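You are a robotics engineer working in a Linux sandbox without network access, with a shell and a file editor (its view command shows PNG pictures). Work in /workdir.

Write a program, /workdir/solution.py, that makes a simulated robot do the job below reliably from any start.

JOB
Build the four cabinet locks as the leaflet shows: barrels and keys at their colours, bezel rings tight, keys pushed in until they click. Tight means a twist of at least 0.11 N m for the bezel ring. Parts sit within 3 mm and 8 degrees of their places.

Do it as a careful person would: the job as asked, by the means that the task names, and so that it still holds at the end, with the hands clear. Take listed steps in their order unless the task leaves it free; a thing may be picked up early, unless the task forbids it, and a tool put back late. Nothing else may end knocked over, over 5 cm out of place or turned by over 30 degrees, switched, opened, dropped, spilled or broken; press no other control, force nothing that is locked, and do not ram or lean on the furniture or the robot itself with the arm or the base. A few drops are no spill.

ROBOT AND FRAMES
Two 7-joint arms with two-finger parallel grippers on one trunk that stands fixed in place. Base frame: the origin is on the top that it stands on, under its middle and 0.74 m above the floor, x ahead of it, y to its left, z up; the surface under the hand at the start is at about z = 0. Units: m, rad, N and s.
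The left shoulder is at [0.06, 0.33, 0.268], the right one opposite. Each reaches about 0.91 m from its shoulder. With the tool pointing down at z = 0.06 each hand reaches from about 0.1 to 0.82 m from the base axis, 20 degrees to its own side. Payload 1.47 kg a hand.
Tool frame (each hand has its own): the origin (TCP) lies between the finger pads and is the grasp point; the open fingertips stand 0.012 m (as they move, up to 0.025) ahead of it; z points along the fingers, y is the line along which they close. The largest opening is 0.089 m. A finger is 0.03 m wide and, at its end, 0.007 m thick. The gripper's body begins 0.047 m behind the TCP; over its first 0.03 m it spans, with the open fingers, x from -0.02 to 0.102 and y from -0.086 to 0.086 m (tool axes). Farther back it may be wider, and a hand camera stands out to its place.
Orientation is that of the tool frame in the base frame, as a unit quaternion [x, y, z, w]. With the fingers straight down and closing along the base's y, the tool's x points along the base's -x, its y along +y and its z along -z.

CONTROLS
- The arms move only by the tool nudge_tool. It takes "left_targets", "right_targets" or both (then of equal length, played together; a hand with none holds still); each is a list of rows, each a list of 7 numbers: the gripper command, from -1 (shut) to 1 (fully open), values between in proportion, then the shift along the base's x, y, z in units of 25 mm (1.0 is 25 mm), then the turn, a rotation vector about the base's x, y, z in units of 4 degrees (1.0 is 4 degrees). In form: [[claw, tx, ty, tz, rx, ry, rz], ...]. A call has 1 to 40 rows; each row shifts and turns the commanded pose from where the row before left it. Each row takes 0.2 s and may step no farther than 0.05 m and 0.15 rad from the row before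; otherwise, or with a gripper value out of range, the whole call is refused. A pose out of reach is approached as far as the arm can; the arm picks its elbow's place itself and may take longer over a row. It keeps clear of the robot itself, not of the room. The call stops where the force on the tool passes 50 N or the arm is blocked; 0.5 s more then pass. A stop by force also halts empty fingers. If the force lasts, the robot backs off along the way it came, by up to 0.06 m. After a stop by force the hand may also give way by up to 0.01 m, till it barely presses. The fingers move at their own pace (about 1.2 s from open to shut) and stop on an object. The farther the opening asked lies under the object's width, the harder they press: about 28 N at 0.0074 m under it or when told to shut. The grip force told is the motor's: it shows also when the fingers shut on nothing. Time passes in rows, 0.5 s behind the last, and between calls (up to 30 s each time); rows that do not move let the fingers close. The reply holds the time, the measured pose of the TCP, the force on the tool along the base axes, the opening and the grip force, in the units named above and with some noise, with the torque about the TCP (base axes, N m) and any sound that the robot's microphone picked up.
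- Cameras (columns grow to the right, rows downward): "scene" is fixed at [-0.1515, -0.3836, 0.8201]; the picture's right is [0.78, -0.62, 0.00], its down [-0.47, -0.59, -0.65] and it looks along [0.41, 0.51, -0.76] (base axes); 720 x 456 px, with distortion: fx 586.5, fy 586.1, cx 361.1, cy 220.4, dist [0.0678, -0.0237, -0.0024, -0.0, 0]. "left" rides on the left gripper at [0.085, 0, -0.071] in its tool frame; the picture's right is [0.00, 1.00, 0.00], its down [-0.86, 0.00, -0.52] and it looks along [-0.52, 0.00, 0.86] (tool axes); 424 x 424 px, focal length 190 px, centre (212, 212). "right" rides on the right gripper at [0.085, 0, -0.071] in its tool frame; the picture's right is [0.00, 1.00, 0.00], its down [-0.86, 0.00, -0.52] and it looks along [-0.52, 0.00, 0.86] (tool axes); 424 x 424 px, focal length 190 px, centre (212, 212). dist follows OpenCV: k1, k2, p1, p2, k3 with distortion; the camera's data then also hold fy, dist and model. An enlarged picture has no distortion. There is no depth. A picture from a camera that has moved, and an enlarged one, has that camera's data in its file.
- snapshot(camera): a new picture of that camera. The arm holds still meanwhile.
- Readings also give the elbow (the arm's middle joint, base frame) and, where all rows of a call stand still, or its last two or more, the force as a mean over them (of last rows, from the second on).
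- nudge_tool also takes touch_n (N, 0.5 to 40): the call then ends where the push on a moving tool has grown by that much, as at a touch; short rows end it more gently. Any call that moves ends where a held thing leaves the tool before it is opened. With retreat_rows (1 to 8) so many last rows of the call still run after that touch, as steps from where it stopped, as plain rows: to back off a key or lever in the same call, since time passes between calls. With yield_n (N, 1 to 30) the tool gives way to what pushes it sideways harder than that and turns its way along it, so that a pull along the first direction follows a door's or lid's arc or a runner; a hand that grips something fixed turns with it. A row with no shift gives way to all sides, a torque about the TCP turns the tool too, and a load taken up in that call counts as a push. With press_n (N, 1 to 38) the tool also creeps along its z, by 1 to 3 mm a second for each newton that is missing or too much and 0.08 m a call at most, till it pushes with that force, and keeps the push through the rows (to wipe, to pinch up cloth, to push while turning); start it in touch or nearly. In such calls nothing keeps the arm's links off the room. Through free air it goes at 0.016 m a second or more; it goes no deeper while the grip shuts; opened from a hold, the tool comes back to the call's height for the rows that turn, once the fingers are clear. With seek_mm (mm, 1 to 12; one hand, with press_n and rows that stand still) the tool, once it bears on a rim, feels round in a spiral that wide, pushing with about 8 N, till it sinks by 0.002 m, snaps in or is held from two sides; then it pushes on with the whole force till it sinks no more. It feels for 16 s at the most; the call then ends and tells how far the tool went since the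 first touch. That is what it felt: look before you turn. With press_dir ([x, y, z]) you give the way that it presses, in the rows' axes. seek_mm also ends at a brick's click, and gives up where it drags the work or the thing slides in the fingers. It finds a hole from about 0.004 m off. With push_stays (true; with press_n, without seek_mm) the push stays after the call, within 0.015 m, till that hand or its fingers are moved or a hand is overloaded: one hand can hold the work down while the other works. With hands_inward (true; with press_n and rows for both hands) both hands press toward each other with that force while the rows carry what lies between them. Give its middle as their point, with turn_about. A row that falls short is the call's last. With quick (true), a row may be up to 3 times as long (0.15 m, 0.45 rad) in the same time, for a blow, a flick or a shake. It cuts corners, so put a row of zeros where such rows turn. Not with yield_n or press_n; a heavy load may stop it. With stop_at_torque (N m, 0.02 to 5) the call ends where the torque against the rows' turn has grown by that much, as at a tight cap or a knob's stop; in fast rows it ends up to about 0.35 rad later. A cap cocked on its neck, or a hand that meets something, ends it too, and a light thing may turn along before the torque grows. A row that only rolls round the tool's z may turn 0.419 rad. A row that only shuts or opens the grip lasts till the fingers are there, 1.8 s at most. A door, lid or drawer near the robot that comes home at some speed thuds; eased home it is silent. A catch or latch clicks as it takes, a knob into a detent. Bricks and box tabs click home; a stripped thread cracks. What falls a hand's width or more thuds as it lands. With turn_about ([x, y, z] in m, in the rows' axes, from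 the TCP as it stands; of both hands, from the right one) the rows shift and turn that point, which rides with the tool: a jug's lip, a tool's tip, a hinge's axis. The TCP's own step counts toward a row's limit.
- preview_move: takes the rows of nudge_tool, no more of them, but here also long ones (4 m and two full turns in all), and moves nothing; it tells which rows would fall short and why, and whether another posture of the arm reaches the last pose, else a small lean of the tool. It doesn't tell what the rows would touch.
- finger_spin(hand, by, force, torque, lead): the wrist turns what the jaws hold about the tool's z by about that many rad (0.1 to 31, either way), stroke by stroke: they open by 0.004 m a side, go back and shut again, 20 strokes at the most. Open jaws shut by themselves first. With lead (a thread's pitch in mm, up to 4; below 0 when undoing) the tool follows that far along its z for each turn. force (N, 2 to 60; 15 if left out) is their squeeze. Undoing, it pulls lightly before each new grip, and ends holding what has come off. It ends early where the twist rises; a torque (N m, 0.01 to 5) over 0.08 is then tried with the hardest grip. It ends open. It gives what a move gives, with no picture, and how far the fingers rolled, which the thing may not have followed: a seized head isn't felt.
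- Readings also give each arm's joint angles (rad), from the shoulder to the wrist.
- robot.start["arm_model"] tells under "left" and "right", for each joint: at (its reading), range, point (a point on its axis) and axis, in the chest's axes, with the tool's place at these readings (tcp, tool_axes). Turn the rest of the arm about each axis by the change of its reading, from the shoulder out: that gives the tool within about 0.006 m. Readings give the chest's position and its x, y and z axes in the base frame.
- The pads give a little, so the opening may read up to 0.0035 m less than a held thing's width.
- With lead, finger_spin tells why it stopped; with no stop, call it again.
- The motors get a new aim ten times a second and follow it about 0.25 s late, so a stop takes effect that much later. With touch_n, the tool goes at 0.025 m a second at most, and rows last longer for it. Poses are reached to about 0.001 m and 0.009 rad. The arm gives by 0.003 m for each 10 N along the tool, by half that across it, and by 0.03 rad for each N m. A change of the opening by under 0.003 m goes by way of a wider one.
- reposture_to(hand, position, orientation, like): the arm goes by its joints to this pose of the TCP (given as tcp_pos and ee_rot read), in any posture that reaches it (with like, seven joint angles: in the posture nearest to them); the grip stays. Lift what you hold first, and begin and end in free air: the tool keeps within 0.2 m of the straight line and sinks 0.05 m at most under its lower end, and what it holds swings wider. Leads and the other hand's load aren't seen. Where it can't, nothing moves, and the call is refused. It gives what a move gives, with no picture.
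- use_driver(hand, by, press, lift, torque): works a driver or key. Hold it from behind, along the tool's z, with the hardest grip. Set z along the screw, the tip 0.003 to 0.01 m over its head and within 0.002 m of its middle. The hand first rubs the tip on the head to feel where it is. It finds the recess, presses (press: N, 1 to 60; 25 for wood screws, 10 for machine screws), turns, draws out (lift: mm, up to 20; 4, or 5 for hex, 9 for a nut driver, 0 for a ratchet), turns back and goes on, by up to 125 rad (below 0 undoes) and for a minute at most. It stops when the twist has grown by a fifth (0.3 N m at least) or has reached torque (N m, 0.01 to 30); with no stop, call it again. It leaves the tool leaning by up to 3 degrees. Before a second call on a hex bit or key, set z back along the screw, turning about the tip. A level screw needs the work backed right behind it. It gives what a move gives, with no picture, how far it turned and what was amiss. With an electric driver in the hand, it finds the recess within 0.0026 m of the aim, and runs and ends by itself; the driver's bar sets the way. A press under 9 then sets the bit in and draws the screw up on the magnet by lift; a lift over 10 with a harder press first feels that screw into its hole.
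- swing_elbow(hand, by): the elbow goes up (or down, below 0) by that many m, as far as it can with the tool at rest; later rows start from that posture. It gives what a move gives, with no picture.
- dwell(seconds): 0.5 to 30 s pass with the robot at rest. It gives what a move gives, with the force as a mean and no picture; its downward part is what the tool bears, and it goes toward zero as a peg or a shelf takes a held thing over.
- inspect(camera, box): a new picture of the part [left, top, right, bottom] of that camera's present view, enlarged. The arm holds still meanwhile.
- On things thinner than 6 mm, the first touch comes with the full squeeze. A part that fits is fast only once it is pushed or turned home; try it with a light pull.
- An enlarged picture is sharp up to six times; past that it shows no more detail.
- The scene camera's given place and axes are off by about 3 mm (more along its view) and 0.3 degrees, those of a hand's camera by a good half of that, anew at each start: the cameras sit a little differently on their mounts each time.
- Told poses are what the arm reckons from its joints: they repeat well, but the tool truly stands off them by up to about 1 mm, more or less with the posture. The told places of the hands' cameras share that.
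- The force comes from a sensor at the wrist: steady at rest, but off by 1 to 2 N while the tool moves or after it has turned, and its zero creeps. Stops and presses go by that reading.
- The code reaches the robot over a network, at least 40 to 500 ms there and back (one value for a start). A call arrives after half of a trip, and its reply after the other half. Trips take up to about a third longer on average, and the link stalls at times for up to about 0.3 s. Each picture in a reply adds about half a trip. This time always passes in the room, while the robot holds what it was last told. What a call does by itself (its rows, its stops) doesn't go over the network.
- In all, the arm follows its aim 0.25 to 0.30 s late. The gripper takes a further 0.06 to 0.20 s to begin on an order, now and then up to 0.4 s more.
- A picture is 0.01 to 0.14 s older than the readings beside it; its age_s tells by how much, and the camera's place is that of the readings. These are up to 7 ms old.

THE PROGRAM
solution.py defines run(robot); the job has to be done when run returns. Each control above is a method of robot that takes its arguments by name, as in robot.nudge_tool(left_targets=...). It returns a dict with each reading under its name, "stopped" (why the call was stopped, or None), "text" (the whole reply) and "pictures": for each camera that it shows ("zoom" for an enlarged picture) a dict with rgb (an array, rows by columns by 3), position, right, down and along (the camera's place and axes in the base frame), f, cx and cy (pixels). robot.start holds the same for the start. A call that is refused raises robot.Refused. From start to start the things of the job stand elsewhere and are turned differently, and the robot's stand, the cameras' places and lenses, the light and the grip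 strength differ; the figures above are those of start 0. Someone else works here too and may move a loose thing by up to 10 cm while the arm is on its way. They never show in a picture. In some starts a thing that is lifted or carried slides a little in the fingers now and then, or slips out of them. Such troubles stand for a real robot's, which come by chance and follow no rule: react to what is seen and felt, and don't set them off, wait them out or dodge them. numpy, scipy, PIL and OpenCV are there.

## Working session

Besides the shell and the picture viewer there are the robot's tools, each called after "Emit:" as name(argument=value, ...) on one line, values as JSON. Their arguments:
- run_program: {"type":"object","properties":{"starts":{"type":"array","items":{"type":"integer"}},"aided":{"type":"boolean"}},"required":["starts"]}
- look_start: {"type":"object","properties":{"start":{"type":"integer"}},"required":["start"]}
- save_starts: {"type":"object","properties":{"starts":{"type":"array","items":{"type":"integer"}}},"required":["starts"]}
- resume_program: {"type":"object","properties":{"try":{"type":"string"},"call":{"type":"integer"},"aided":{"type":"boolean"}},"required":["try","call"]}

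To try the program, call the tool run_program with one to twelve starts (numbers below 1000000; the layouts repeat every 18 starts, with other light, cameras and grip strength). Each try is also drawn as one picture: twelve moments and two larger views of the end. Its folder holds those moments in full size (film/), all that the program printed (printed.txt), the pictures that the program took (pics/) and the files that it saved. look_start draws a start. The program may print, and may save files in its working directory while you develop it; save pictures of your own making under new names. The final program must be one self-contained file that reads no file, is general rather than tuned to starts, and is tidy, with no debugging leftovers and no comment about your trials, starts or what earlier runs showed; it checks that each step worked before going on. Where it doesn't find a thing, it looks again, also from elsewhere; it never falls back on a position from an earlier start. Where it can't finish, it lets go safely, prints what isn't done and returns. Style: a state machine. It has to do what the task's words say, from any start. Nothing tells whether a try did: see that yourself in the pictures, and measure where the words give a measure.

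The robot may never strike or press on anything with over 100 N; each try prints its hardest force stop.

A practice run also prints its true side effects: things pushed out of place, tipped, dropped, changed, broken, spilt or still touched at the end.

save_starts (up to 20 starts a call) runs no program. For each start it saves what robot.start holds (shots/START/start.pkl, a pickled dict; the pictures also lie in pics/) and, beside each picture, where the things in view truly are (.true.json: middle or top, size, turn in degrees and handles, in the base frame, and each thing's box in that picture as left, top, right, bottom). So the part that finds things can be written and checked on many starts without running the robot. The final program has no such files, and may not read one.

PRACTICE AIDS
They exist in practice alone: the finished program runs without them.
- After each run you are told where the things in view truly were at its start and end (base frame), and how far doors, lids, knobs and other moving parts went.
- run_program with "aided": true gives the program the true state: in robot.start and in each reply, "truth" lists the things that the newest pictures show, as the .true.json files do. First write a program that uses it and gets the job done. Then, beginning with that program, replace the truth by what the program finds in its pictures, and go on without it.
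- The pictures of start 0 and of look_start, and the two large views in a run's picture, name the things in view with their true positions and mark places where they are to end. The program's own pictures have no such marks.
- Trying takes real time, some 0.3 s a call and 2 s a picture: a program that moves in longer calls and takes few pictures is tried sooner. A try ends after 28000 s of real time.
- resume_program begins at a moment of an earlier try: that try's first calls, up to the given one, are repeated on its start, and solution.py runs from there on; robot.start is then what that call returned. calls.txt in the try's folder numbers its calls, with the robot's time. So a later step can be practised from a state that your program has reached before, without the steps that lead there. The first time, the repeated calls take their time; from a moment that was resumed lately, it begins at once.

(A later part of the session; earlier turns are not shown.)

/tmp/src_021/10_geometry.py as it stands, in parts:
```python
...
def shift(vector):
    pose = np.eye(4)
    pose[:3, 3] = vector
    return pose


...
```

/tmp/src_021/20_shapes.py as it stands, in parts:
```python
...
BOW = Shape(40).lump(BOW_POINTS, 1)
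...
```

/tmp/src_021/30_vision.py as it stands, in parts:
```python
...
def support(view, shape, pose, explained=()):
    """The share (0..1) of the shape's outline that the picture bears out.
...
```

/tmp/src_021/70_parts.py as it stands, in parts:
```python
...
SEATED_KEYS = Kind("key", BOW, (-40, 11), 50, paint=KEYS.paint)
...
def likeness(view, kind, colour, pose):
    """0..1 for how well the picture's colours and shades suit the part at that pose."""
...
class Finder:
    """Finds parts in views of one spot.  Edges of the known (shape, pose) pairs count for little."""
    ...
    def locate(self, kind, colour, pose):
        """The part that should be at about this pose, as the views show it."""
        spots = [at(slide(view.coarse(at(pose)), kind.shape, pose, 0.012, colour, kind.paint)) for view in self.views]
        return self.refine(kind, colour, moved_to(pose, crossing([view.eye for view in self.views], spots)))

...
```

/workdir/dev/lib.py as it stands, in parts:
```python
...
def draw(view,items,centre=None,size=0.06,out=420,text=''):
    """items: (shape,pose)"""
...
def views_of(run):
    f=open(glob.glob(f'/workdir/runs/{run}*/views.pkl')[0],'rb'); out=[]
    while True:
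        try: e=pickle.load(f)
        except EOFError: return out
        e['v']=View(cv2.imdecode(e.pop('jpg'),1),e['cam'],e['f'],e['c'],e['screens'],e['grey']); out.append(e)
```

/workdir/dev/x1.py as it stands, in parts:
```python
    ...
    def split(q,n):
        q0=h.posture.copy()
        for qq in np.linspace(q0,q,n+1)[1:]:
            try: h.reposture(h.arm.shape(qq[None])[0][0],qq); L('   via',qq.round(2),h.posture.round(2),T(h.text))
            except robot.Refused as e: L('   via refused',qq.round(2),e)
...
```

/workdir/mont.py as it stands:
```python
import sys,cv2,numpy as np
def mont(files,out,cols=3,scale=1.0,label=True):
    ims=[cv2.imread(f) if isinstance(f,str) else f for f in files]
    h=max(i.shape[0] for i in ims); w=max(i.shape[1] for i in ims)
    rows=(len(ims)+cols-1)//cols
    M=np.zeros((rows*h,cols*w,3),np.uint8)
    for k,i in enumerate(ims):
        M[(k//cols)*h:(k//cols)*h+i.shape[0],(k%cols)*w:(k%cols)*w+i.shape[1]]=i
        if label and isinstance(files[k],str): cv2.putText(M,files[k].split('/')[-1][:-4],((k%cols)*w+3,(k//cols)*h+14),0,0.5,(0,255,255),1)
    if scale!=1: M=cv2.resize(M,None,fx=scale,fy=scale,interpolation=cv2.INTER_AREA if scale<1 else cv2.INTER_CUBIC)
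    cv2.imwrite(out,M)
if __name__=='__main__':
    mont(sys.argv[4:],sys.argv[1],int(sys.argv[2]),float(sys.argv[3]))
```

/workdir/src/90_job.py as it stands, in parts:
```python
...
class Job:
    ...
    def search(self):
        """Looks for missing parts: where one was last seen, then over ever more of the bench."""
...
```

```bash
cd /workdir && grep -E "check.*key.* 0\.[456]" runs/021*/trace.txt | cut -c1-150; cat > /tmp/f7.py <<'EOF'
exec(open('/workdir/dev/lib.py').read())
import re,subprocess
ims=[]
for l in subprocess.getoutput(r'grep -E "check.*key.* 0\.[456].$" runs/021*/trace.txt').split('\n')[:3]:
    run=l.split('/')[1]; n=int(re.search(r'#(\d+)',l)[1]); col=re.search(r'#\d+ (\w+)',l)[1]
    E=[e for e in views_of(run) if e['n']<=n][-2:]
    p=Finder([e['v'] for e in E]).locate(SEATED_KEYS,col,shift(E[0]['point']))
    for e in E: ims.append(draw(e['v'],[(BOW,p.pose)],out=330,text=f"{support(e['v'],BOW,p.pose):.2f} {likeness(e['v'],SEATED_KEYS,col,p.pose):.2f}"))
mont(ims,'/tmp/a.png',4)
EOF
timeout 200 python /tmp/f7.py
```

```text
runs/021_start103/trace.txt: 1275  1123   check #671 red key [0.7, -0.0, -0.1] tilt 2.0 yaw 0.6 0.79
runs/021_start103/trace.txt: 1311  1157   check #701 yellow key [0.7, 0.8, 0.5] tilt 1.6 yaw 0.6 0.79
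runs/021_start103/trace.txt: 1390  1227   check #760 blue key [0.8, 0.5, 0.5] tilt 1.0 yaw 0.1 0.79
runs/021_start105/trace.txt: 1513  1369   check #736 blue key [1.2, 0.7, 0.0] tilt 0.4 yaw 1.7 0.80
runs/021_start107/trace.txt: 1424  1337   check #656 red key [1.0, -0.1, 0.4] tilt 2.2 yaw -3.5 0.84
runs/021_start107/trace.txt: 1472  1378   check #685 yellow key [0.0, -0.6, 0.5] tilt 2.7 yaw -2.1 0.85
runs/021_start107/trace.txt: 1570  1465   check #744 blue key [0.7, -0.7, 0.1] tilt 1.4 yaw 0.6 0.82
runs/021_start92/trace.txt: 1507  1290   check #686 red key [0.2, 0.3, -0.3] tilt 0.5 yaw -2.8 0.80
runs/021_start92/trace.txt: 1639  1411   check #775 blue key [-0.7, -0.6, 0.4] tilt 3.0 yaw -2.5 0.83
runs/021_start95/trace.txt: 1395  1329   check #719 red key [1.0, 0.5, -0.1] tilt 0.9 yaw -3.1 0.78
runs/021_start95/trace.txt: 1445  1371   check #749 yellow key [0.5, -1.1, -2.8] tilt 2.4 yaw -6.0 0.48
runs/021_start95/trace.txt: 1491  1413   check #779 green key [1.2, 0.6, 0.0] tilt 0.9 yaw -3.5 0.75
runs/021_start97/trace.txt: 1288  1145   check #698 green key [0.4, 0.4, 0.4] tilt 1.5 yaw -3.8 0.79
runs/021_start99/trace.txt: 1405  1211   check #656 red key [0.6, 0.4, 0.1] tilt 0.5 yaw 0.5 0.75
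runs/021_start99/trace.txt: 1493  1285   check #716 green key [0.6, 0.3, 0.5] tilt 1.0 yaw -4.9 0.72
```

View /tmp/a.png

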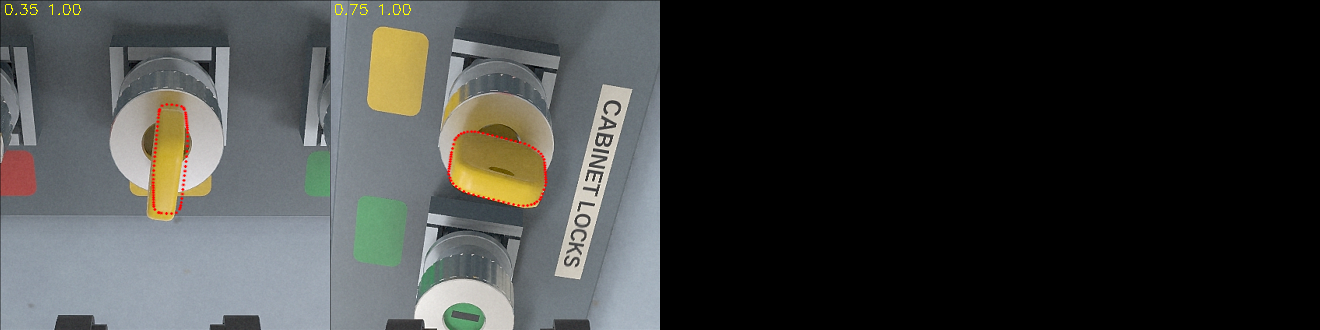

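```bash
cd /workdir && cat mk.sh && wc -l src/* && cat src/90_job.py
```

```text
#!/bin/sh
# mk.sh [extra dev files]: builds solution.py
cd /workdir && cat src/*.py "$@" > solution.py && python -c "import ast;ast.parse(open('solution.py').read())"
   124 src/10_geometry.py
   158 src/20_shapes.py
   246 src/30_vision.py
   243 src/40_arm.py
   222 src/50_room.py
   116 src/60_bench.py
   187 src/70_parts.py
   175 src/80_scout.py
   134 src/85_grasps.py
   452 src/90_job.py
  2057 total
# ---------------------------------------------------------------------------- the job

THREAD_PITCH, TIGHT_TORQUE = 1 * MM, 0.17
SLOT_TOLERANCE = {BARRELS: 2, RINGS: 4}
TRIES_PER_STEP = 8

# A step of the leaflet.  Heights of the part's origin: where it is set down and where it ends.
# entry: how far above its seat it meets the lock; slack: how far above it it may be let go;
# force: the push (N) with which it is set in; built: its kind once it is in.
Step = collections.namedtuple("Step", "kind seat end entry slack force built")
STEPS = (Step(HOUSINGS, 0.0275, 0.0275, 0.012, 0.005, 7, SEATED_HOUSINGS),
         Step(BARRELS, 0.032, 0.0323, 0.0303, 0.019, 4, SEATED_BARRELS),
         Step(RINGS, 0.0485, 0.045, 0.007, 0.002, 4, RINGS),
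         Step(KEYS, 0.064, 0.064, 0.027, 0.016, 13, SEATED_KEYS))


class Lock:
    """One nest of the fixture and what has been built in it.

    pending: the height of a part that is in the lock but has not passed its check, else None;
    fast: whether that part has been tightened or has clicked, where it has to.
    """

    def __init__(self, colour, base):
        self.colour, self.base = colour, base
        self.stack = [Part(NESTS, None, base @ shift(NEST.origin * MM * Z))]
        self.pending, self.fast, self.failures, self.trouble = None, False, 0, None

    done = property(lambda self: len(self.stack) - 1)
    step = property(lambda self: STEPS[self.done])
    open = property(lambda self: self.done < len(STEPS) and self.failures < TRIES_PER_STEP)
    tolerance = property(lambda self: SLOT_TOLERANCE[self.step.kind] + self.failures / 2)

    def fail(self, trouble, weight=1.0):
        self.failures, self.trouble = self.failures + weight, trouble

    def needs(self):
        """The sorts of the parts that it still lacks, in their order."""
        return [(step.kind, None if step.kind.paint is None else self.colour) for step in STEPS[self.done:]]

    def place(self, height):
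        """The pose of its next part at that height."""
        return self.base @ shift(height * Z)

    def slot(self, views, point):
        """The pose of its barrel, turned as the views show the slot near that point."""
        guess = moved_to(self.base, np.r_[point[:2], STEPS[1].end])
        return max((fit_spin(view, SLOT, guess, 0.8) for view in views), key=lambda found: found[0])[1]

    def skew(self, views, point):
        """How far the slot is turned from where the leaflet has it."""
        return half_turn(heading((inv(self.base) @ self.slot(views, point))[:3, 0]))

    def hindered_by(self, part):
        """Whether a loose part stands where the fingers go when they set in the next one."""
        points = carry(inv(self.base), np.concatenate(part.pieces()))
        top = self.stack[-1].pose[2, 3] + self.stack[-1].kind.top
        return ((norm(points[:, :2], axis=1) < 0.033) & (points[:, 2] > top + 3 * MM)).any()


class State(enum.Enum):
    SURVEY = enum.auto()
    CHOOSE = enum.auto()
    SEARCH = enum.auto()
    PICK = enum.auto()
    SET_ASIDE = enum.auto()
    CARRY = enum.auto()
    INSERT = enum.auto()
    STRAIGHTEN = enum.auto()
    TIGHTEN = enum.auto()
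    PRESS_HOME = enum.auto()
    CHECK = enum.auto()
    RECOVER = enum.auto()
    FINISH = enum.auto()
    DONE = enum.auto()


class Job:
    """The state machine.  Each state is the method of its name, which returns the next state."""

    def __init__(self, robot):
        self.robot = robot
        self.hands = [Hand(robot, name) for name in HANDS]
        self.scout = Scout(self.hands)
        self.room = self.scout.room
        self.locks, self.tried = [], []
        self.hand, self.lock, self.part, self.last_seen = self.hands[0], None, None, HUB
        self.mishaps = 0

    def run(self):
        state = State.SURVEY
        while state is not State.DONE:
            try:
                state = getattr(self, state.name.lower())()
            except (Mishap, self.robot.Refused) as trouble:
                state = self.after(trouble)

    def after(self, trouble):
        self.mishaps += 1
        if self.lock:
            self.lock.fail(str(trouble))
        return State.RECOVER if self.mishaps < (60 if self.locks else 3) else State.FINISH

    # States

    def survey(self):
        """Maps the bench, calibrates the cameras and finds the parts."""
        scout = self.scout
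        views = scout.overviews(TILES)
        if not scout.map_bench(views):
            views += scout.overviews(WIDER_TILES)
            if not scout.map_bench(views):
                raise Mishap("the fixture was not found")
        scout.calibrate(views)
        self.locks = [Lock(colour, scout.fixture @ shift(y * MM * Y)) for colour, y in zip(scout.colours, NEST_ROW)]
        scout.find_cups(views)
        scout.hunt(views, self.wanted())
        return State.CHOOSE

    def choose(self):
        """Takes the next step in the leaflet's order and the part for it, or a part that is in its way."""
        locks = [lock for lock in self.locks if lock.open]
        if not locks:
            return State.FINISH
        parts = self.scout.parts
        self.lock = lock = min(locks, key=lambda lock: (not lock.pending, lock.done, any(map(lock.hindered_by, parts))))
        if lock.pending:
            return State.CHECK
        fitting = [part for part in parts if part.sort == lock.needs()[0]]
        if not fitting:
            return State.SEARCH
        self.part = min(list(filter(lock.hindered_by, parts)) or fitting,
                        key=lambda part: min(norm(at(part.pose) - at(other.base)) for other in self.locks))
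        return State.PICK

    def search(self):
        """Looks for missing parts: where one was last seen, then over ever more of the bench."""
        scout = self.scout
        for spots in ([self.last_seen], TILES, WIDER_TILES):
            if not scout.missing(self.wanted()) or scout.hunt(scout.overviews(spots), self.wanted()):
                return State.CHOOSE
        if not any(part.sort == self.lock.needs()[0] for part in scout.parts):
            self.lock.fail(f"the {self.lock.step.kind.name} was not found", TRIES_PER_STEP / 2)
        return State.CHOOSE

    def pick(self):
        """Comes over the part, sees that it is still there, grips it and lifts it."""
        part, room = self.part, self.room
        self.last_seen = at(part.pose)
        grasp, width = self.reach_grasp(part)
        hand = self.hand
        hand.set_opening(width + PLAY)
        seen = sight(hand, part, 0.004)[0]
        if seen.score < 0.55 * part.score:
            raise Mishap(f"the {part} is not where it was")
        grasp = seen.pose @ inv(part.pose) @ grasp
        hover, near, _ = approach(grasp, part.kind.lift)
        self.tried.append(grasp)
        hand.move(near)
        if hand.feel(grasp, 4, SHORT_STRIDE) > 3 * MM:
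            raise Mishap(f"the fingers met something above the {part}")
        if hand.stopped:
            hand.move(shift(1.5 * MM * Z) @ hand.aim)
        hand.set_opening(0)
        hand.span, hand.held = width, inv(hand.pose) @ seen.pose
        hand.held[1, 3] = 0
        if not hand.holds():
            raise Mishap(f"the fingers missed the {part}")
        hand.load, hand.turn_score = part, 0.0
        self.scout.forget(part)
        hand.move(near, hover)
        self.tried.pop()
        return State.CARRY if part.sort == self.lock.needs()[0] else State.SET_ASIDE

    def set_aside(self):
        """Stands the held part on a free spot, from where it can be taken with a plain grasp."""
        hand = self.hand
        measure_load(hand)
        chains, costs = self.ways_aside(hand.load, hand.held, hand.span, [0, 90])
        hover, near, goal = chains[self.reach([hand], chains, costs, hand.span + PLAY, "a free spot")]
        self.tried.append(goal)
        hand.move(near)
        if hand.feel(shift(-3 * MM * Z) @ goal, 3) > 0.014 and hand.load.kind is not KEYS:
            raise Mishap("the free spot was taken")
        self.tried.pop()
        self.release(hover)
        self.lock.fail("its part could not be brought into place", 0.5)
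        self.scout.examine(self.last_seen, self.wanted())
        return State.SEARCH

    def carry(self):
        """Brings the held part over its lock, turned as it has to go in."""
        hand = self.hand
        turn_known = measure_load(hand)
        chains, costs = self.ways_in(hand.held, hand.span, turn_known)
        if self.room.reach(self.room.options([hand], chains, costs, tool_points(hand)), chains):
            return State.INSERT
        return State.SET_ASIDE

    def insert(self):
        """Lines the held part up with the lock as the camera sees both, and feels it in."""
        hand, lock, step = self.hand, self.lock, self.lock.step
        measure_load(hand)
        seat, upright = self.sight_seat(), pointed(hand.aim @ hand.held, Z)
        twist = half_turn(heading(seat[:3, 0]) - heading(upright[:3, 0]))
        if step.kind is not RINGS and abs(twist) < 30:
            upright = upright @ turn(Z, twist)
        seat = moved_to(upright, at(seat))
        short = shortfall(self.room, (seat @ inv(hand.held))[None], hand.span)[0]
        lock.pending, lock.fast = step.seat, step.kind in (HOUSINGS, BARRELS)
        for x, y, spin in PROBES[step.kind]:
            goal = seat @ shift([x * MM, y * MM, 0]) @ turn(Z, spin) @ inv(hand.held)
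            above = shift((step.entry + 4 * MM) * Z) @ goal
            hand.move(above)
            hand.feel(shift((short or -3 * MM) * Z) @ goal, step.force)
            if not hand.holds():
                raise Mishap(f"the {hand.load} left the fingers")
            if hand.pose[2, 3] - goal[2, 3] < step.slack + MM:
                break
            hand.move(above)
        else:
            raise Mishap(f"the {hand.load} did not go in")
        lock.fast |= step.kind is KEYS and "snap" in hand.text
        self.release(approach(goal, step.entry + 0.02)[0])
        return State.TIGHTEN if step.kind is RINGS else State.CHECK

    def straighten(self):
        """Turns the slot straight: by the barrel's cap or, within the nest's play, by the tight ring."""
        lock, step = self.lock, self.lock.step
        height, width, most = (0, 0.0286, 6) if step.kind is RINGS else (0.0142, 0.0144, 90)
        part = Part(step.built, lock.needs()[0][1], lock.place(step.end))
        part, view, (hover, near, grasp) = self.come_over(part, height, width)
        hand, twist = self.hand, np.clip(lock.skew([view], at(part.pose)), -most, most)
        hand.set_opening(width + 3.6 * MM)
        hand.move(near @ turn(Z, -twist / 2))
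        hand.feel(shift(-3 * MM * Z) @ grasp @ turn(Z, -twist / 2), 3, MM)
        hand.move(shift(1.2 * MM * Z) @ hand.aim)
        hand.set_opening(0)
        hand.glide(hand.aim @ turn(Z, twist), SHORT_STRIDE, stop_at_torque=0.08)
        self.release(hover @ turn(Z, twist / 2))
        return State.CHECK

    def tighten(self):
        """Screws the ring down until it is tight; one that got tight too early is first backed off."""
        lock = self.lock
        _, _, (hover, near, grasp) = self.come_over(Part(RINGS, None, lock.place(lock.pending)), -0.0035, 0.0286)
        hand = self.hand
        hand.move(near)
        if hand.feel(grasp, 4, SHORT_STRIDE) > 2 * MM:
            raise Mishap("the fingers met something above the bezel ring")
        if lock.fast:
            hand.screw(-1, THREAD_PITCH)
        lock.fast = any(hand.screw(4.9, THREAD_PITCH, torque=TIGHT_TORQUE) for _ in range(2))
        hand.move(moved_to(hand.aim, at(hover)))
        return State.CHECK

    def press_home(self):
        """Pushes the part that stands in the lock home with the shut fingertips."""
        lock, step = self.lock, self.lock.step
        chains = ways_down(at(lock.place(step.end + step.kind.top - 4 * MM)))
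        hover, near, goal = chains[self.reach(self.hands, chains, np.zeros(len(chains)), SLIM_OPENING, "the lock")]
        hand = self.hand
        hand.set_opening(0)
        hand.move(near)
        lock.fast = hand.feel(goal, step.force) < 6 * MM
        self.release(hover)
        return State.CHECK

    def check(self):
        """Looks from two sides at whether the part sits as it should, and has it mended if not."""
        lock, step = self.lock, self.lock.step
        place, views = lock.place(step.end), []
        for _ in range(2):
            views += filter(None, [self.scout.close_look(at(place), views)])
        if not views:
            raise Mishap("no camera can be brought over the lock")
        seen = Finder(views).locate(step.built, lock.needs()[0][1], place)
        error = inv(place) @ seen.pose
        if seen.score < 0.42 or norm(at(error)[:2]) > 4 * MM or tilt(error) > 10:
            lock.pending, self.last_seen = None, at(place)
            raise Mishap(f"the {seen} does not sit in its place")
        lock.pending, remedy = seen.pose[2, 3], None
        if error[2, 3] > 2.4 * MM or not lock.fast:
            remedy = State.TIGHTEN if step.kind is RINGS else State.PRESS_HOME
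        elif step.kind in SLOT_TOLERANCE and abs(lock.skew(views, at(seen.pose))) > lock.tolerance:
            remedy = State.STRAIGHTEN
        if remedy:
            lock.fail(f"the {seen} is in, but not as it should be")
            return remedy if lock.open else State.CHOOSE
        lock.stack.append(Part(*seen.sort, place))
        lock.pending, lock.failures = None, 0
        self.scout.fixed.append(lock.stack[-1])
        self.scout.refresh()
        return State.CHOOSE

    def recover(self):
        """Backs off after a mishap; goes on with the part if it is still held, else looks for it."""
        hand, lock = self.hand, self.lock
        if hand.load and not hand.holds():
            hand.load, self.last_seen = None, carry(hand.pose, TIP * Z) * [1, 1, 0] + 0.02 * Z
        if not hand.load and not hand.opening:
            hand.set_opening(hand.width + PLAY)
        for low in self.hands:
            if low.pose[2, 3] < 0.14:
                low.glide(moved_to(low.aim, at(low.aim) * [1, 1, 0] + 0.15 * Z), touch_n=15)
        if hand.load:
            if not lock.open or hand.load.sort != lock.needs()[0]:
                return State.SET_ASIDE
            lock.pending = None
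            return State.CARRY if int(lock.failures) % 2 or hand.load.kind is KEYS else State.SET_ASIDE
        if not lock or lock.pending:
            return State.CHOOSE if self.locks else State.SURVEY
        self.scout.forget(self.part)
        self.scout.examine(self.last_seen, self.wanted())
        return State.SEARCH

    def finish(self):
        """Takes the hands away and tells what is not done."""
        for hand in self.hands:
            try:
                if hand.load:
                    hand.feel(moved_to(hand.aim, at(hand.aim) * [1, 1, 0]), 3, SHORT_STRIDE)
                    self.release(shift(0.1 * Z) @ hand.aim)
                self.room.park(hand)
            except (Mishap, self.robot.Refused) as trouble:
                print(f"The {hand.name} hand could not be taken away: {trouble}")
        if not self.locks:
            print("Not done: no lock is built, as the fixture could not be surveyed.")
        for lock in self.locks:
            if lock.needs():
                lacking = ", ".join(kind.name for kind, _ in lock.needs())
                print(f"Not done: the {lock.colour} lock lacks its {lacking} ({lock.trouble or 'not begun'}).")
        return State.DONE

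    # What the states share

    def wanted(self):
        return [sort for lock in self.locks if lock.open for sort in lock.needs()]

    def shunned(self, tools):
        """A cost for tool poses like those at which something has gone wrong before."""
        return sum(4.0 * ((norm(at(tools) - at(tried), axis=1) < 0.02) & (angle(tools[:, :3, 0], tried[:3, 0]) < 40))
                   for tried in self.tried)

    def reach(self, hands, chains, costs, opening, what, preferred=None):
        """Brings one of the hands to the start of one of the chains of poses; gives its number."""
        options = functools.partial(self.room.options, hands, chains, costs, tool_points(hands[0], opening))
        reached = preferred and self.room.reach((option for option in options() if preferred(*option)), chains)
        reached = reached or self.room.reach(options(), chains)
        if not reached:
            raise Mishap(f"no hand can reach {what}")
        self.hand = reached[0]
        return reached[1]

    def reach_grasp(self, part):
        """Brings a hand over a grasp, if possible one from which the part can be stood up.

        Gives the grasp's pose and width.
        """
        room, opening = self.room, GRIPS[part.kind][0].width * MM + PLAY
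        self.scout.refresh(part)
        tools, widths, costs = grasps(room, part, [0])
        costs = np.where(costs + self.shunned(tools) < 6, costs, np.inf)
        if not any(room.options(self.hands, approach(tools), costs, tool_points(self.hand, opening))):
            tools, widths, costs = grasps(room, part, PITCHES)
        self.scout.refresh()
        helds, verdicts = inv(tools) @ part.pose, {}

        def stands(hand, index, _):
            held, span = helds[index], widths[index]
            grasp = (hand, span, round(pitch_of(held)), *at(held).round(3))
            if grasp not in verdicts:
                ways = [self.ways_in(held, span, part.kind is KEYS)] if part.sort == self.lock.needs()[0] else []
                ways += [self.ways_aside(part, held, span, [0])] if part.kind is not KEYS or not ways else []
                verdicts[grasp] = any(any(room.options([hand], *way, tool_points(hand, span))) for way in ways)
            return verdicts[grasp]

        chains = approach(tools, part.kind.lift)
        index = self.reach(self.hands, chains, costs + self.shunned(tools), opening, f"the {part}", stands)
        return tools[index], widths[index]

    def ways_in(self, held, span, turn_known):
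        """Chains of tool poses that set a part held like that into the lock, and their costs."""
        step = self.lock.step
        tools = np.array([self.lock.place(step.seat) @ turn(Z, spin) @ inv(held) for spin in AROUND])
        astray = {HOUSINGS: np.inf, BARRELS: 8, RINGS: 0, KEYS: np.inf}[step.kind]
        costs = np.where(turn_known & (np.array(AROUND) % 180 == 0), 0, astray)
        return approach(tools, step.entry + 0.006), costs + release_costs(self.room, tools, span, step.slack)

    def ways_aside(self, part, held, span, tilts):
        """Chains of tool poses that set a part down with one of these tilts, and their costs."""
        if part.kind is KEYS:
            places = [thing.pose @ turn(Z, spin) for thing in self.scout.fixed for spin in (0, 180)
                      if thing.kind is HOLDERS and not thing.among(self.scout.parts)]
        else:
            pitch = pitch_of(held)
            rests = [turn(Y, np.copysign(lean, pitch)) @ pointed(tool_turn(0, pitch) @ held, Z) for lean in tilts]
            places = [shift(spot + part.kind.depth(rest) * Z) @ turn(Z, spin) @ moved_to(rest, np.zeros(3))
                      for spot in free_spots(self.room, at(part.pose)) for rest in rests for spin in AROUND[::2]]
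        places = np.reshape(places, (-1, 4, 4))
        tools = places @ inv(held)
        awkward = tilt(places) / 4 + 4 * places[:, 0, 2]
        return approach(tools), release_costs(self.room, tools, span, 2 * MM) + self.shunned(tools) + awkward

    def sight_seat(self):
        """The pose in which the next part has to be set down, as the hand's camera sees the lock.

        If the lock keeps looking wrong, its last part has to be checked again.
        """
        lock = self.lock
        below, view = sight(self.hand, lock.stack[-1], 0.004)
        if below.score < 0.3:
            if lock.done and lock.failures > 1:
                self.scout.fixed.remove(lock.stack.pop())
                lock.pending, lock.fast = lock.step.end, True
            raise Mishap(f"the {lock.colour} lock does not look as it was left")
        if lock.step.kind is KEYS:
            return levelled(lock.slot([view], at(below.pose))) @ shift(lock.step.seat * Z)
        return moved_to(lock.base, np.r_[at(below.pose)[:2], lock.step.seat])

    def come_over(self, part, height, width):
        """Brings a hand straight over a part of the lock, to grip it with the tips at that height on it.

        Gives the part as seen from there, the view, and the chain of tool poses.
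        """
        chains = ways_down(at(part.pose) + height * Z)
        index = self.reach(self.hands, chains, np.zeros(len(chains)), width + PLAY, f"the {part}",
                           lambda hand, index, posture: abs(posture[6]) < 1.2)
        self.hand.set_opening(width + PLAY)
        seen, view = sight(self.hand, part, 0.003)
        if seen.score < 0.45 or norm(at(seen.pose) - at(part.pose)) > 0.004:
            raise Mishap(f"the {part} does not sit in its place")
        return seen, view, ways_down(at(seen.pose) + height * Z)[index]

    def release(self, hover):
        """Lets go of the held part and backs off, first straight up."""
        hand = self.hand
        if hand.load:
            hand.load, self.last_seen = None, at(hand.pose @ hand.held)
        hand.set_opening(hand.width + PLAY)
        hand.move(shift(0.025 * Z) @ hand.aim, hover)


# Where a part is tried in turn if it does not go in: x and y in mm, and its turn in degrees.
CROSS = [(0, 0, 0), (1.3, 0, 0), (-1.3, 0, 0), (0, 1.3, 0), (0, -1.3, 0)]
PROBES = {HOUSINGS: CROSS[:1] + [(0, 0, spin) for spin in (6, -6, 12, -12)] + CROSS[1:],
          BARRELS: CROSS, RINGS: CROSS,
          KEYS: [(x, y, 0) for y in (0, 1.3, -1.3) for x in (0, 2.5, -2.5)]}


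def run(robot):
    Job(robot).run()
```

```bash
cd /workdir && cat src/80_scout.py
```

```text
# ---------------------------------------------------------------------------- looking around

TILES = [(x, y) for y in (-0.315, -0.105, 0.105, 0.315) for x in (0.09, 0.29, 0.49)]
WIDER_TILES = [(x, y) for y in (-0.6, -0.42, -0.21, 0, 0.21, 0.42) for x in (0, 0.19, 0.39, 0.58)]


class Scout:
    """Takes the cameras around and keeps track of where things are."""

    def __init__(self, hands):
        self.hands, self.room = hands, Room(hands)
        self.fixture, self.colours = None, None
        self.parts, self.fixed = [], []

    def refresh(self, *without):
        """Brings the room's map up to date, leaving out some parts."""
        self.room.furnish([piece for part in self.parts + self.fixed if part not in without for piece in part.pieces()])

    def finder(self, views):
        known = [(part.kind.shape, part.pose) for part in self.parts + self.fixed]
        return Finder(views, self.room, [(WHOLE_FIXTURE, self.fixture)] + known)

    def photo_from(self, hands, poses, costs, point, field, opening):
        """A view of the point from the best of these tool poses that a hand can reach, or None."""
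        poses, hand = np.array(poses), hands[0]
        sight = np.linspace(at(hand.mount), carry(inv(poses[0]), point), 12)[:8]
        points = tool_points(hand, opening)
        costs = np.where(self.room.headroom(poses, points, 10) > 0.015, costs, np.inf)
        reached = self.room.reach(self.room.options(hands, poses[:, None], costs, np.r_[points, sight]), poses[:, None])
        if reached and abs(reached[0].width - opening) > 0.02:
            reached[0].set_opening(opening)
        return reached and reached[0].photo(point, field)

    def overview(self, spot):
        """A view of the bench around a spot from high above, with the fingers out of the picture."""
        point, poses, costs = np.r_[spot[:2], 0], [], []
        inward = (HUB - point) / max(norm(HUB - point), 0.25)
        for lean, roll in itertools.product((0.06, 0.13, 0.22), range(0, 360, 30)):
            way = unit(0.4 * Z + lean * inward)
            poses.append(pointed(shift(point + 0.41 * way) @ tool_turn(roll), -way) @ inv(self.hands[0].mount))
            costs.append(15 * lean + 1.5 * (roll % 90 > 0))
        return self.photo_from(self.hands, poses, costs, point, 0.3, FULL_OPENING)

    def overviews(self, spots):
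        views = [view for view in map(self.overview, spots) if view]
        for hand in self.hands:
            hand.set_opening(min(hand.opening, SLIM_OPENING))
        return views

    def close_look(self, point, unlike=(), hands=None, yaw=None, distance=0.1, field=0.08):
        """A view of a point from near by: from another side than those views, or with that yaw of the tool."""
        poses, costs = [], []
        for way, pitch in itertools.product(range(0, 360, 20), (0, -20, -40, -55, 15)):
            poses.append(shift(point) @ tool_turn(way, pitch) @ shift(-distance * Z))
            sight = at(poses[-1] @ self.hands[0].mount) - point
            costs.append(abs(pitch) / 10 + (0 if yaw is None else abs((way - yaw + 180) % 360 - 180) / 20)
                         + sum(max(0, 35 - angle(sight, view.eye - point)) / 3 for view in unlike))
        return self.photo_from(hands or self.hands, poses, costs, point, field, SLIM_OPENING)

    def map_bench(self, views):
        """Finds the fixture, the boards and the leaflet; False if the fixture does not show."""
        self.fixture = find_fixture(views)
        self.colours = None if self.fixture is None else mark_colours(views, self.fixture)
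        if not self.colours:
            return False
        for piece in find_boards(views) + [carry(self.fixture, piece) for piece in FIXTURE.pieces()]:
            stamp(self.room.floor, piece)
        x, y, _ = at(self.fixture)
        self.room.walls = [np.array([[0, -1, 0, -y - 0.595]]), np.array([[-1, 0, 0, -x - 0.45]]),
                           np.array([[0, 1, 0, y - 0.62], [0, 0, 1, LEAFLET_HEIGHT]])]
        leaflet = find_leaflet(views)
        self.room.leaflet = leaflet_planes(shift((x + 0.17) * X), 2) if leaflet is None else leaflet_planes(leaflet)
        self.refresh()
        return True

    def calibrate(self, earlier):
        """Measures each camera's seat and colour cast on the fixture, and corrects the earlier views."""
        found = []
        plate = carry(self.fixture, np.array(list(itertools.product((-12, 0, 12, 22), (-56, 0, 56), [10]))) * MM)
        for hand in sorted(self.hands, key=lambda hand: -abs(hand.posture - hand.rest).max()):
            views = [self.close_look(at(self.fixture) + 0.016 * Z, (), [hand], hand.arm.side * yaw, distance, field)
                     for distance, field, yaws in ((0.2, 0.24, (20, 140, 260)), (0.1, 0.13, (260, 140, 20)))
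                     for yaw in yaws]
            views = [view for view in views if view]
            if not views:
                raise Mishap(f"the {hand.name} camera could not be brought over the fixture")
            skew, fixture = calibrate(views, self.fixture)
            hand.mount, hand.grey = hand.mount @ skew, np.median([view.tones(plate) for view in views], (0, 1))
            found.append(fixture)
            for view in earlier:
                if view.owner is hand:
                    view.camera, view.grey = view.camera @ skew, hand.grey
        self.fixture = levelled(np.mean(found, axis=0))

    def sightings(self, views, sorts, group, least):
        """What may be parts of these sorts in views from above, the likeliest first."""
        finders = [self.finder([view]) for view in views if sorts]
        return likeliest(part for finder in finders for spot in finder.busy_spots()
                         for part in finder.candidates(sorts, spot, group) if part.score > least)

    def find_cups(self, views):
        for cup in self.sightings(views, [(CUPS, None)], 0, 0.5):
            if height_at(self.room.floor, at(cup.pose)) > 0 and not cup.among(self.fixed):
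                self.fixed.append(Part(CUPS, None, shift(at(cup.pose))))
        self.refresh()

    def identify(self, views, point, missing):
        """The new part that the views show near the point, or None.  Only missing ones may have fallen."""
        finder, found = self.finder(views), []
        for group, sorts in enumerate((SORTS, missing, missing)):
            found = likeliest(found + [part for part in finder.candidates(sorts, point, group, 3 if group else 1)
                                       if not self.known(part) and (len(views) < 2 or self.borne(part))])
            if found and found[0].score > found[0].kind.sure:
                break
        return found[0] if found else None

    def examine(self, point, wanted):
        """Looks at a spot from two sides, in doubt from three, and notes the part that is there, if any."""
        views = []
        for least in (0.3, 0.36, 0.42):
            views += filter(None, [self.close_look(point, views)])
            part = views and self.identify(views, point, self.missing(wanted))
            if not part or part.score < least - 0.06 * bool(part.colour):
                return
            if len(views) > 1 and part.score > part.kind.sure:
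                break
            point = at(part.pose)
        self.note(part)

    def known(self, part):
        """Whether the part is one that is noted already, loose or built in."""
        return part.among(self.parts + [thing for thing in self.fixed if str(thing) == str(part)])

    def borne(self, part):
        """Whether the part rests on something, and neither floats nor sinks into the bench."""
        return -0.006 < part.level() < height_at(self.room.heights[-2], at(part.pose)) + 0.006

    def note(self, part):
        """Adds a loose part; one that is on a level surface is set exactly on it."""
        axis = part.pose[:3, 2]
        if part.kind is not KEYS:
            part.pose = shift(at(part.pose)) @ turn(Z, heading(axis)) @ turn(Y, tilt(part.pose))
        standing = tilt(part.pose) < 5 or tilt(part.pose) > 175
        if standing:
            part.pose = pointed(part.pose, Z * np.sign(axis[2]))
        under = height_at(self.room.floor, at(part.pose) if standing else carry(part.pose, part.kind.points))
        if under.min() == under.max() and abs(part.level() - under.max()) < 3 * MM:
            part.pose = shift((under.max() - part.level()) * Z) @ part.pose
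        if part.kind is KEYS and tilt(part.pose) < 5 and part.level() < 0.014 and not part.among(self.fixed):
            self.fixed.append(Part(HOLDERS, None, part.pose))
        if part.kind is HOUSINGS:
            self.fixed = [thing for thing in self.fixed if thing.kind is not CUPS or not part.among([thing])]
        self.parts.append(part)
        self.refresh()

    def forget(self, part):
        self.parts = [other for other in self.parts if other is not part]
        self.refresh()

    def missing(self, wanted):
        return list(collections.Counter(wanted) - collections.Counter(part.sort for part in self.parts))

    def hunt(self, views, wanted):
        """Examines what looks like a wanted part in these views; gives whether all are now known."""
        for group, least in ((0, 0.45), (1, 0.33), (0, 0.25)):
            tried, missing = [], self.missing(wanted)
            for part in self.sightings(views, missing, group, least):
                missing = self.missing(wanted)
                in_vain = [other for other in tried if not other.among(self.parts)]
                if part.sort in missing and not (self.known(part) or part.among(tried)) and len(in_vain) < 3 + len(views) / 2:
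                    tried.append(part)
                    self.examine(at(part.pose), wanted)
        return not self.missing(wanted)
```

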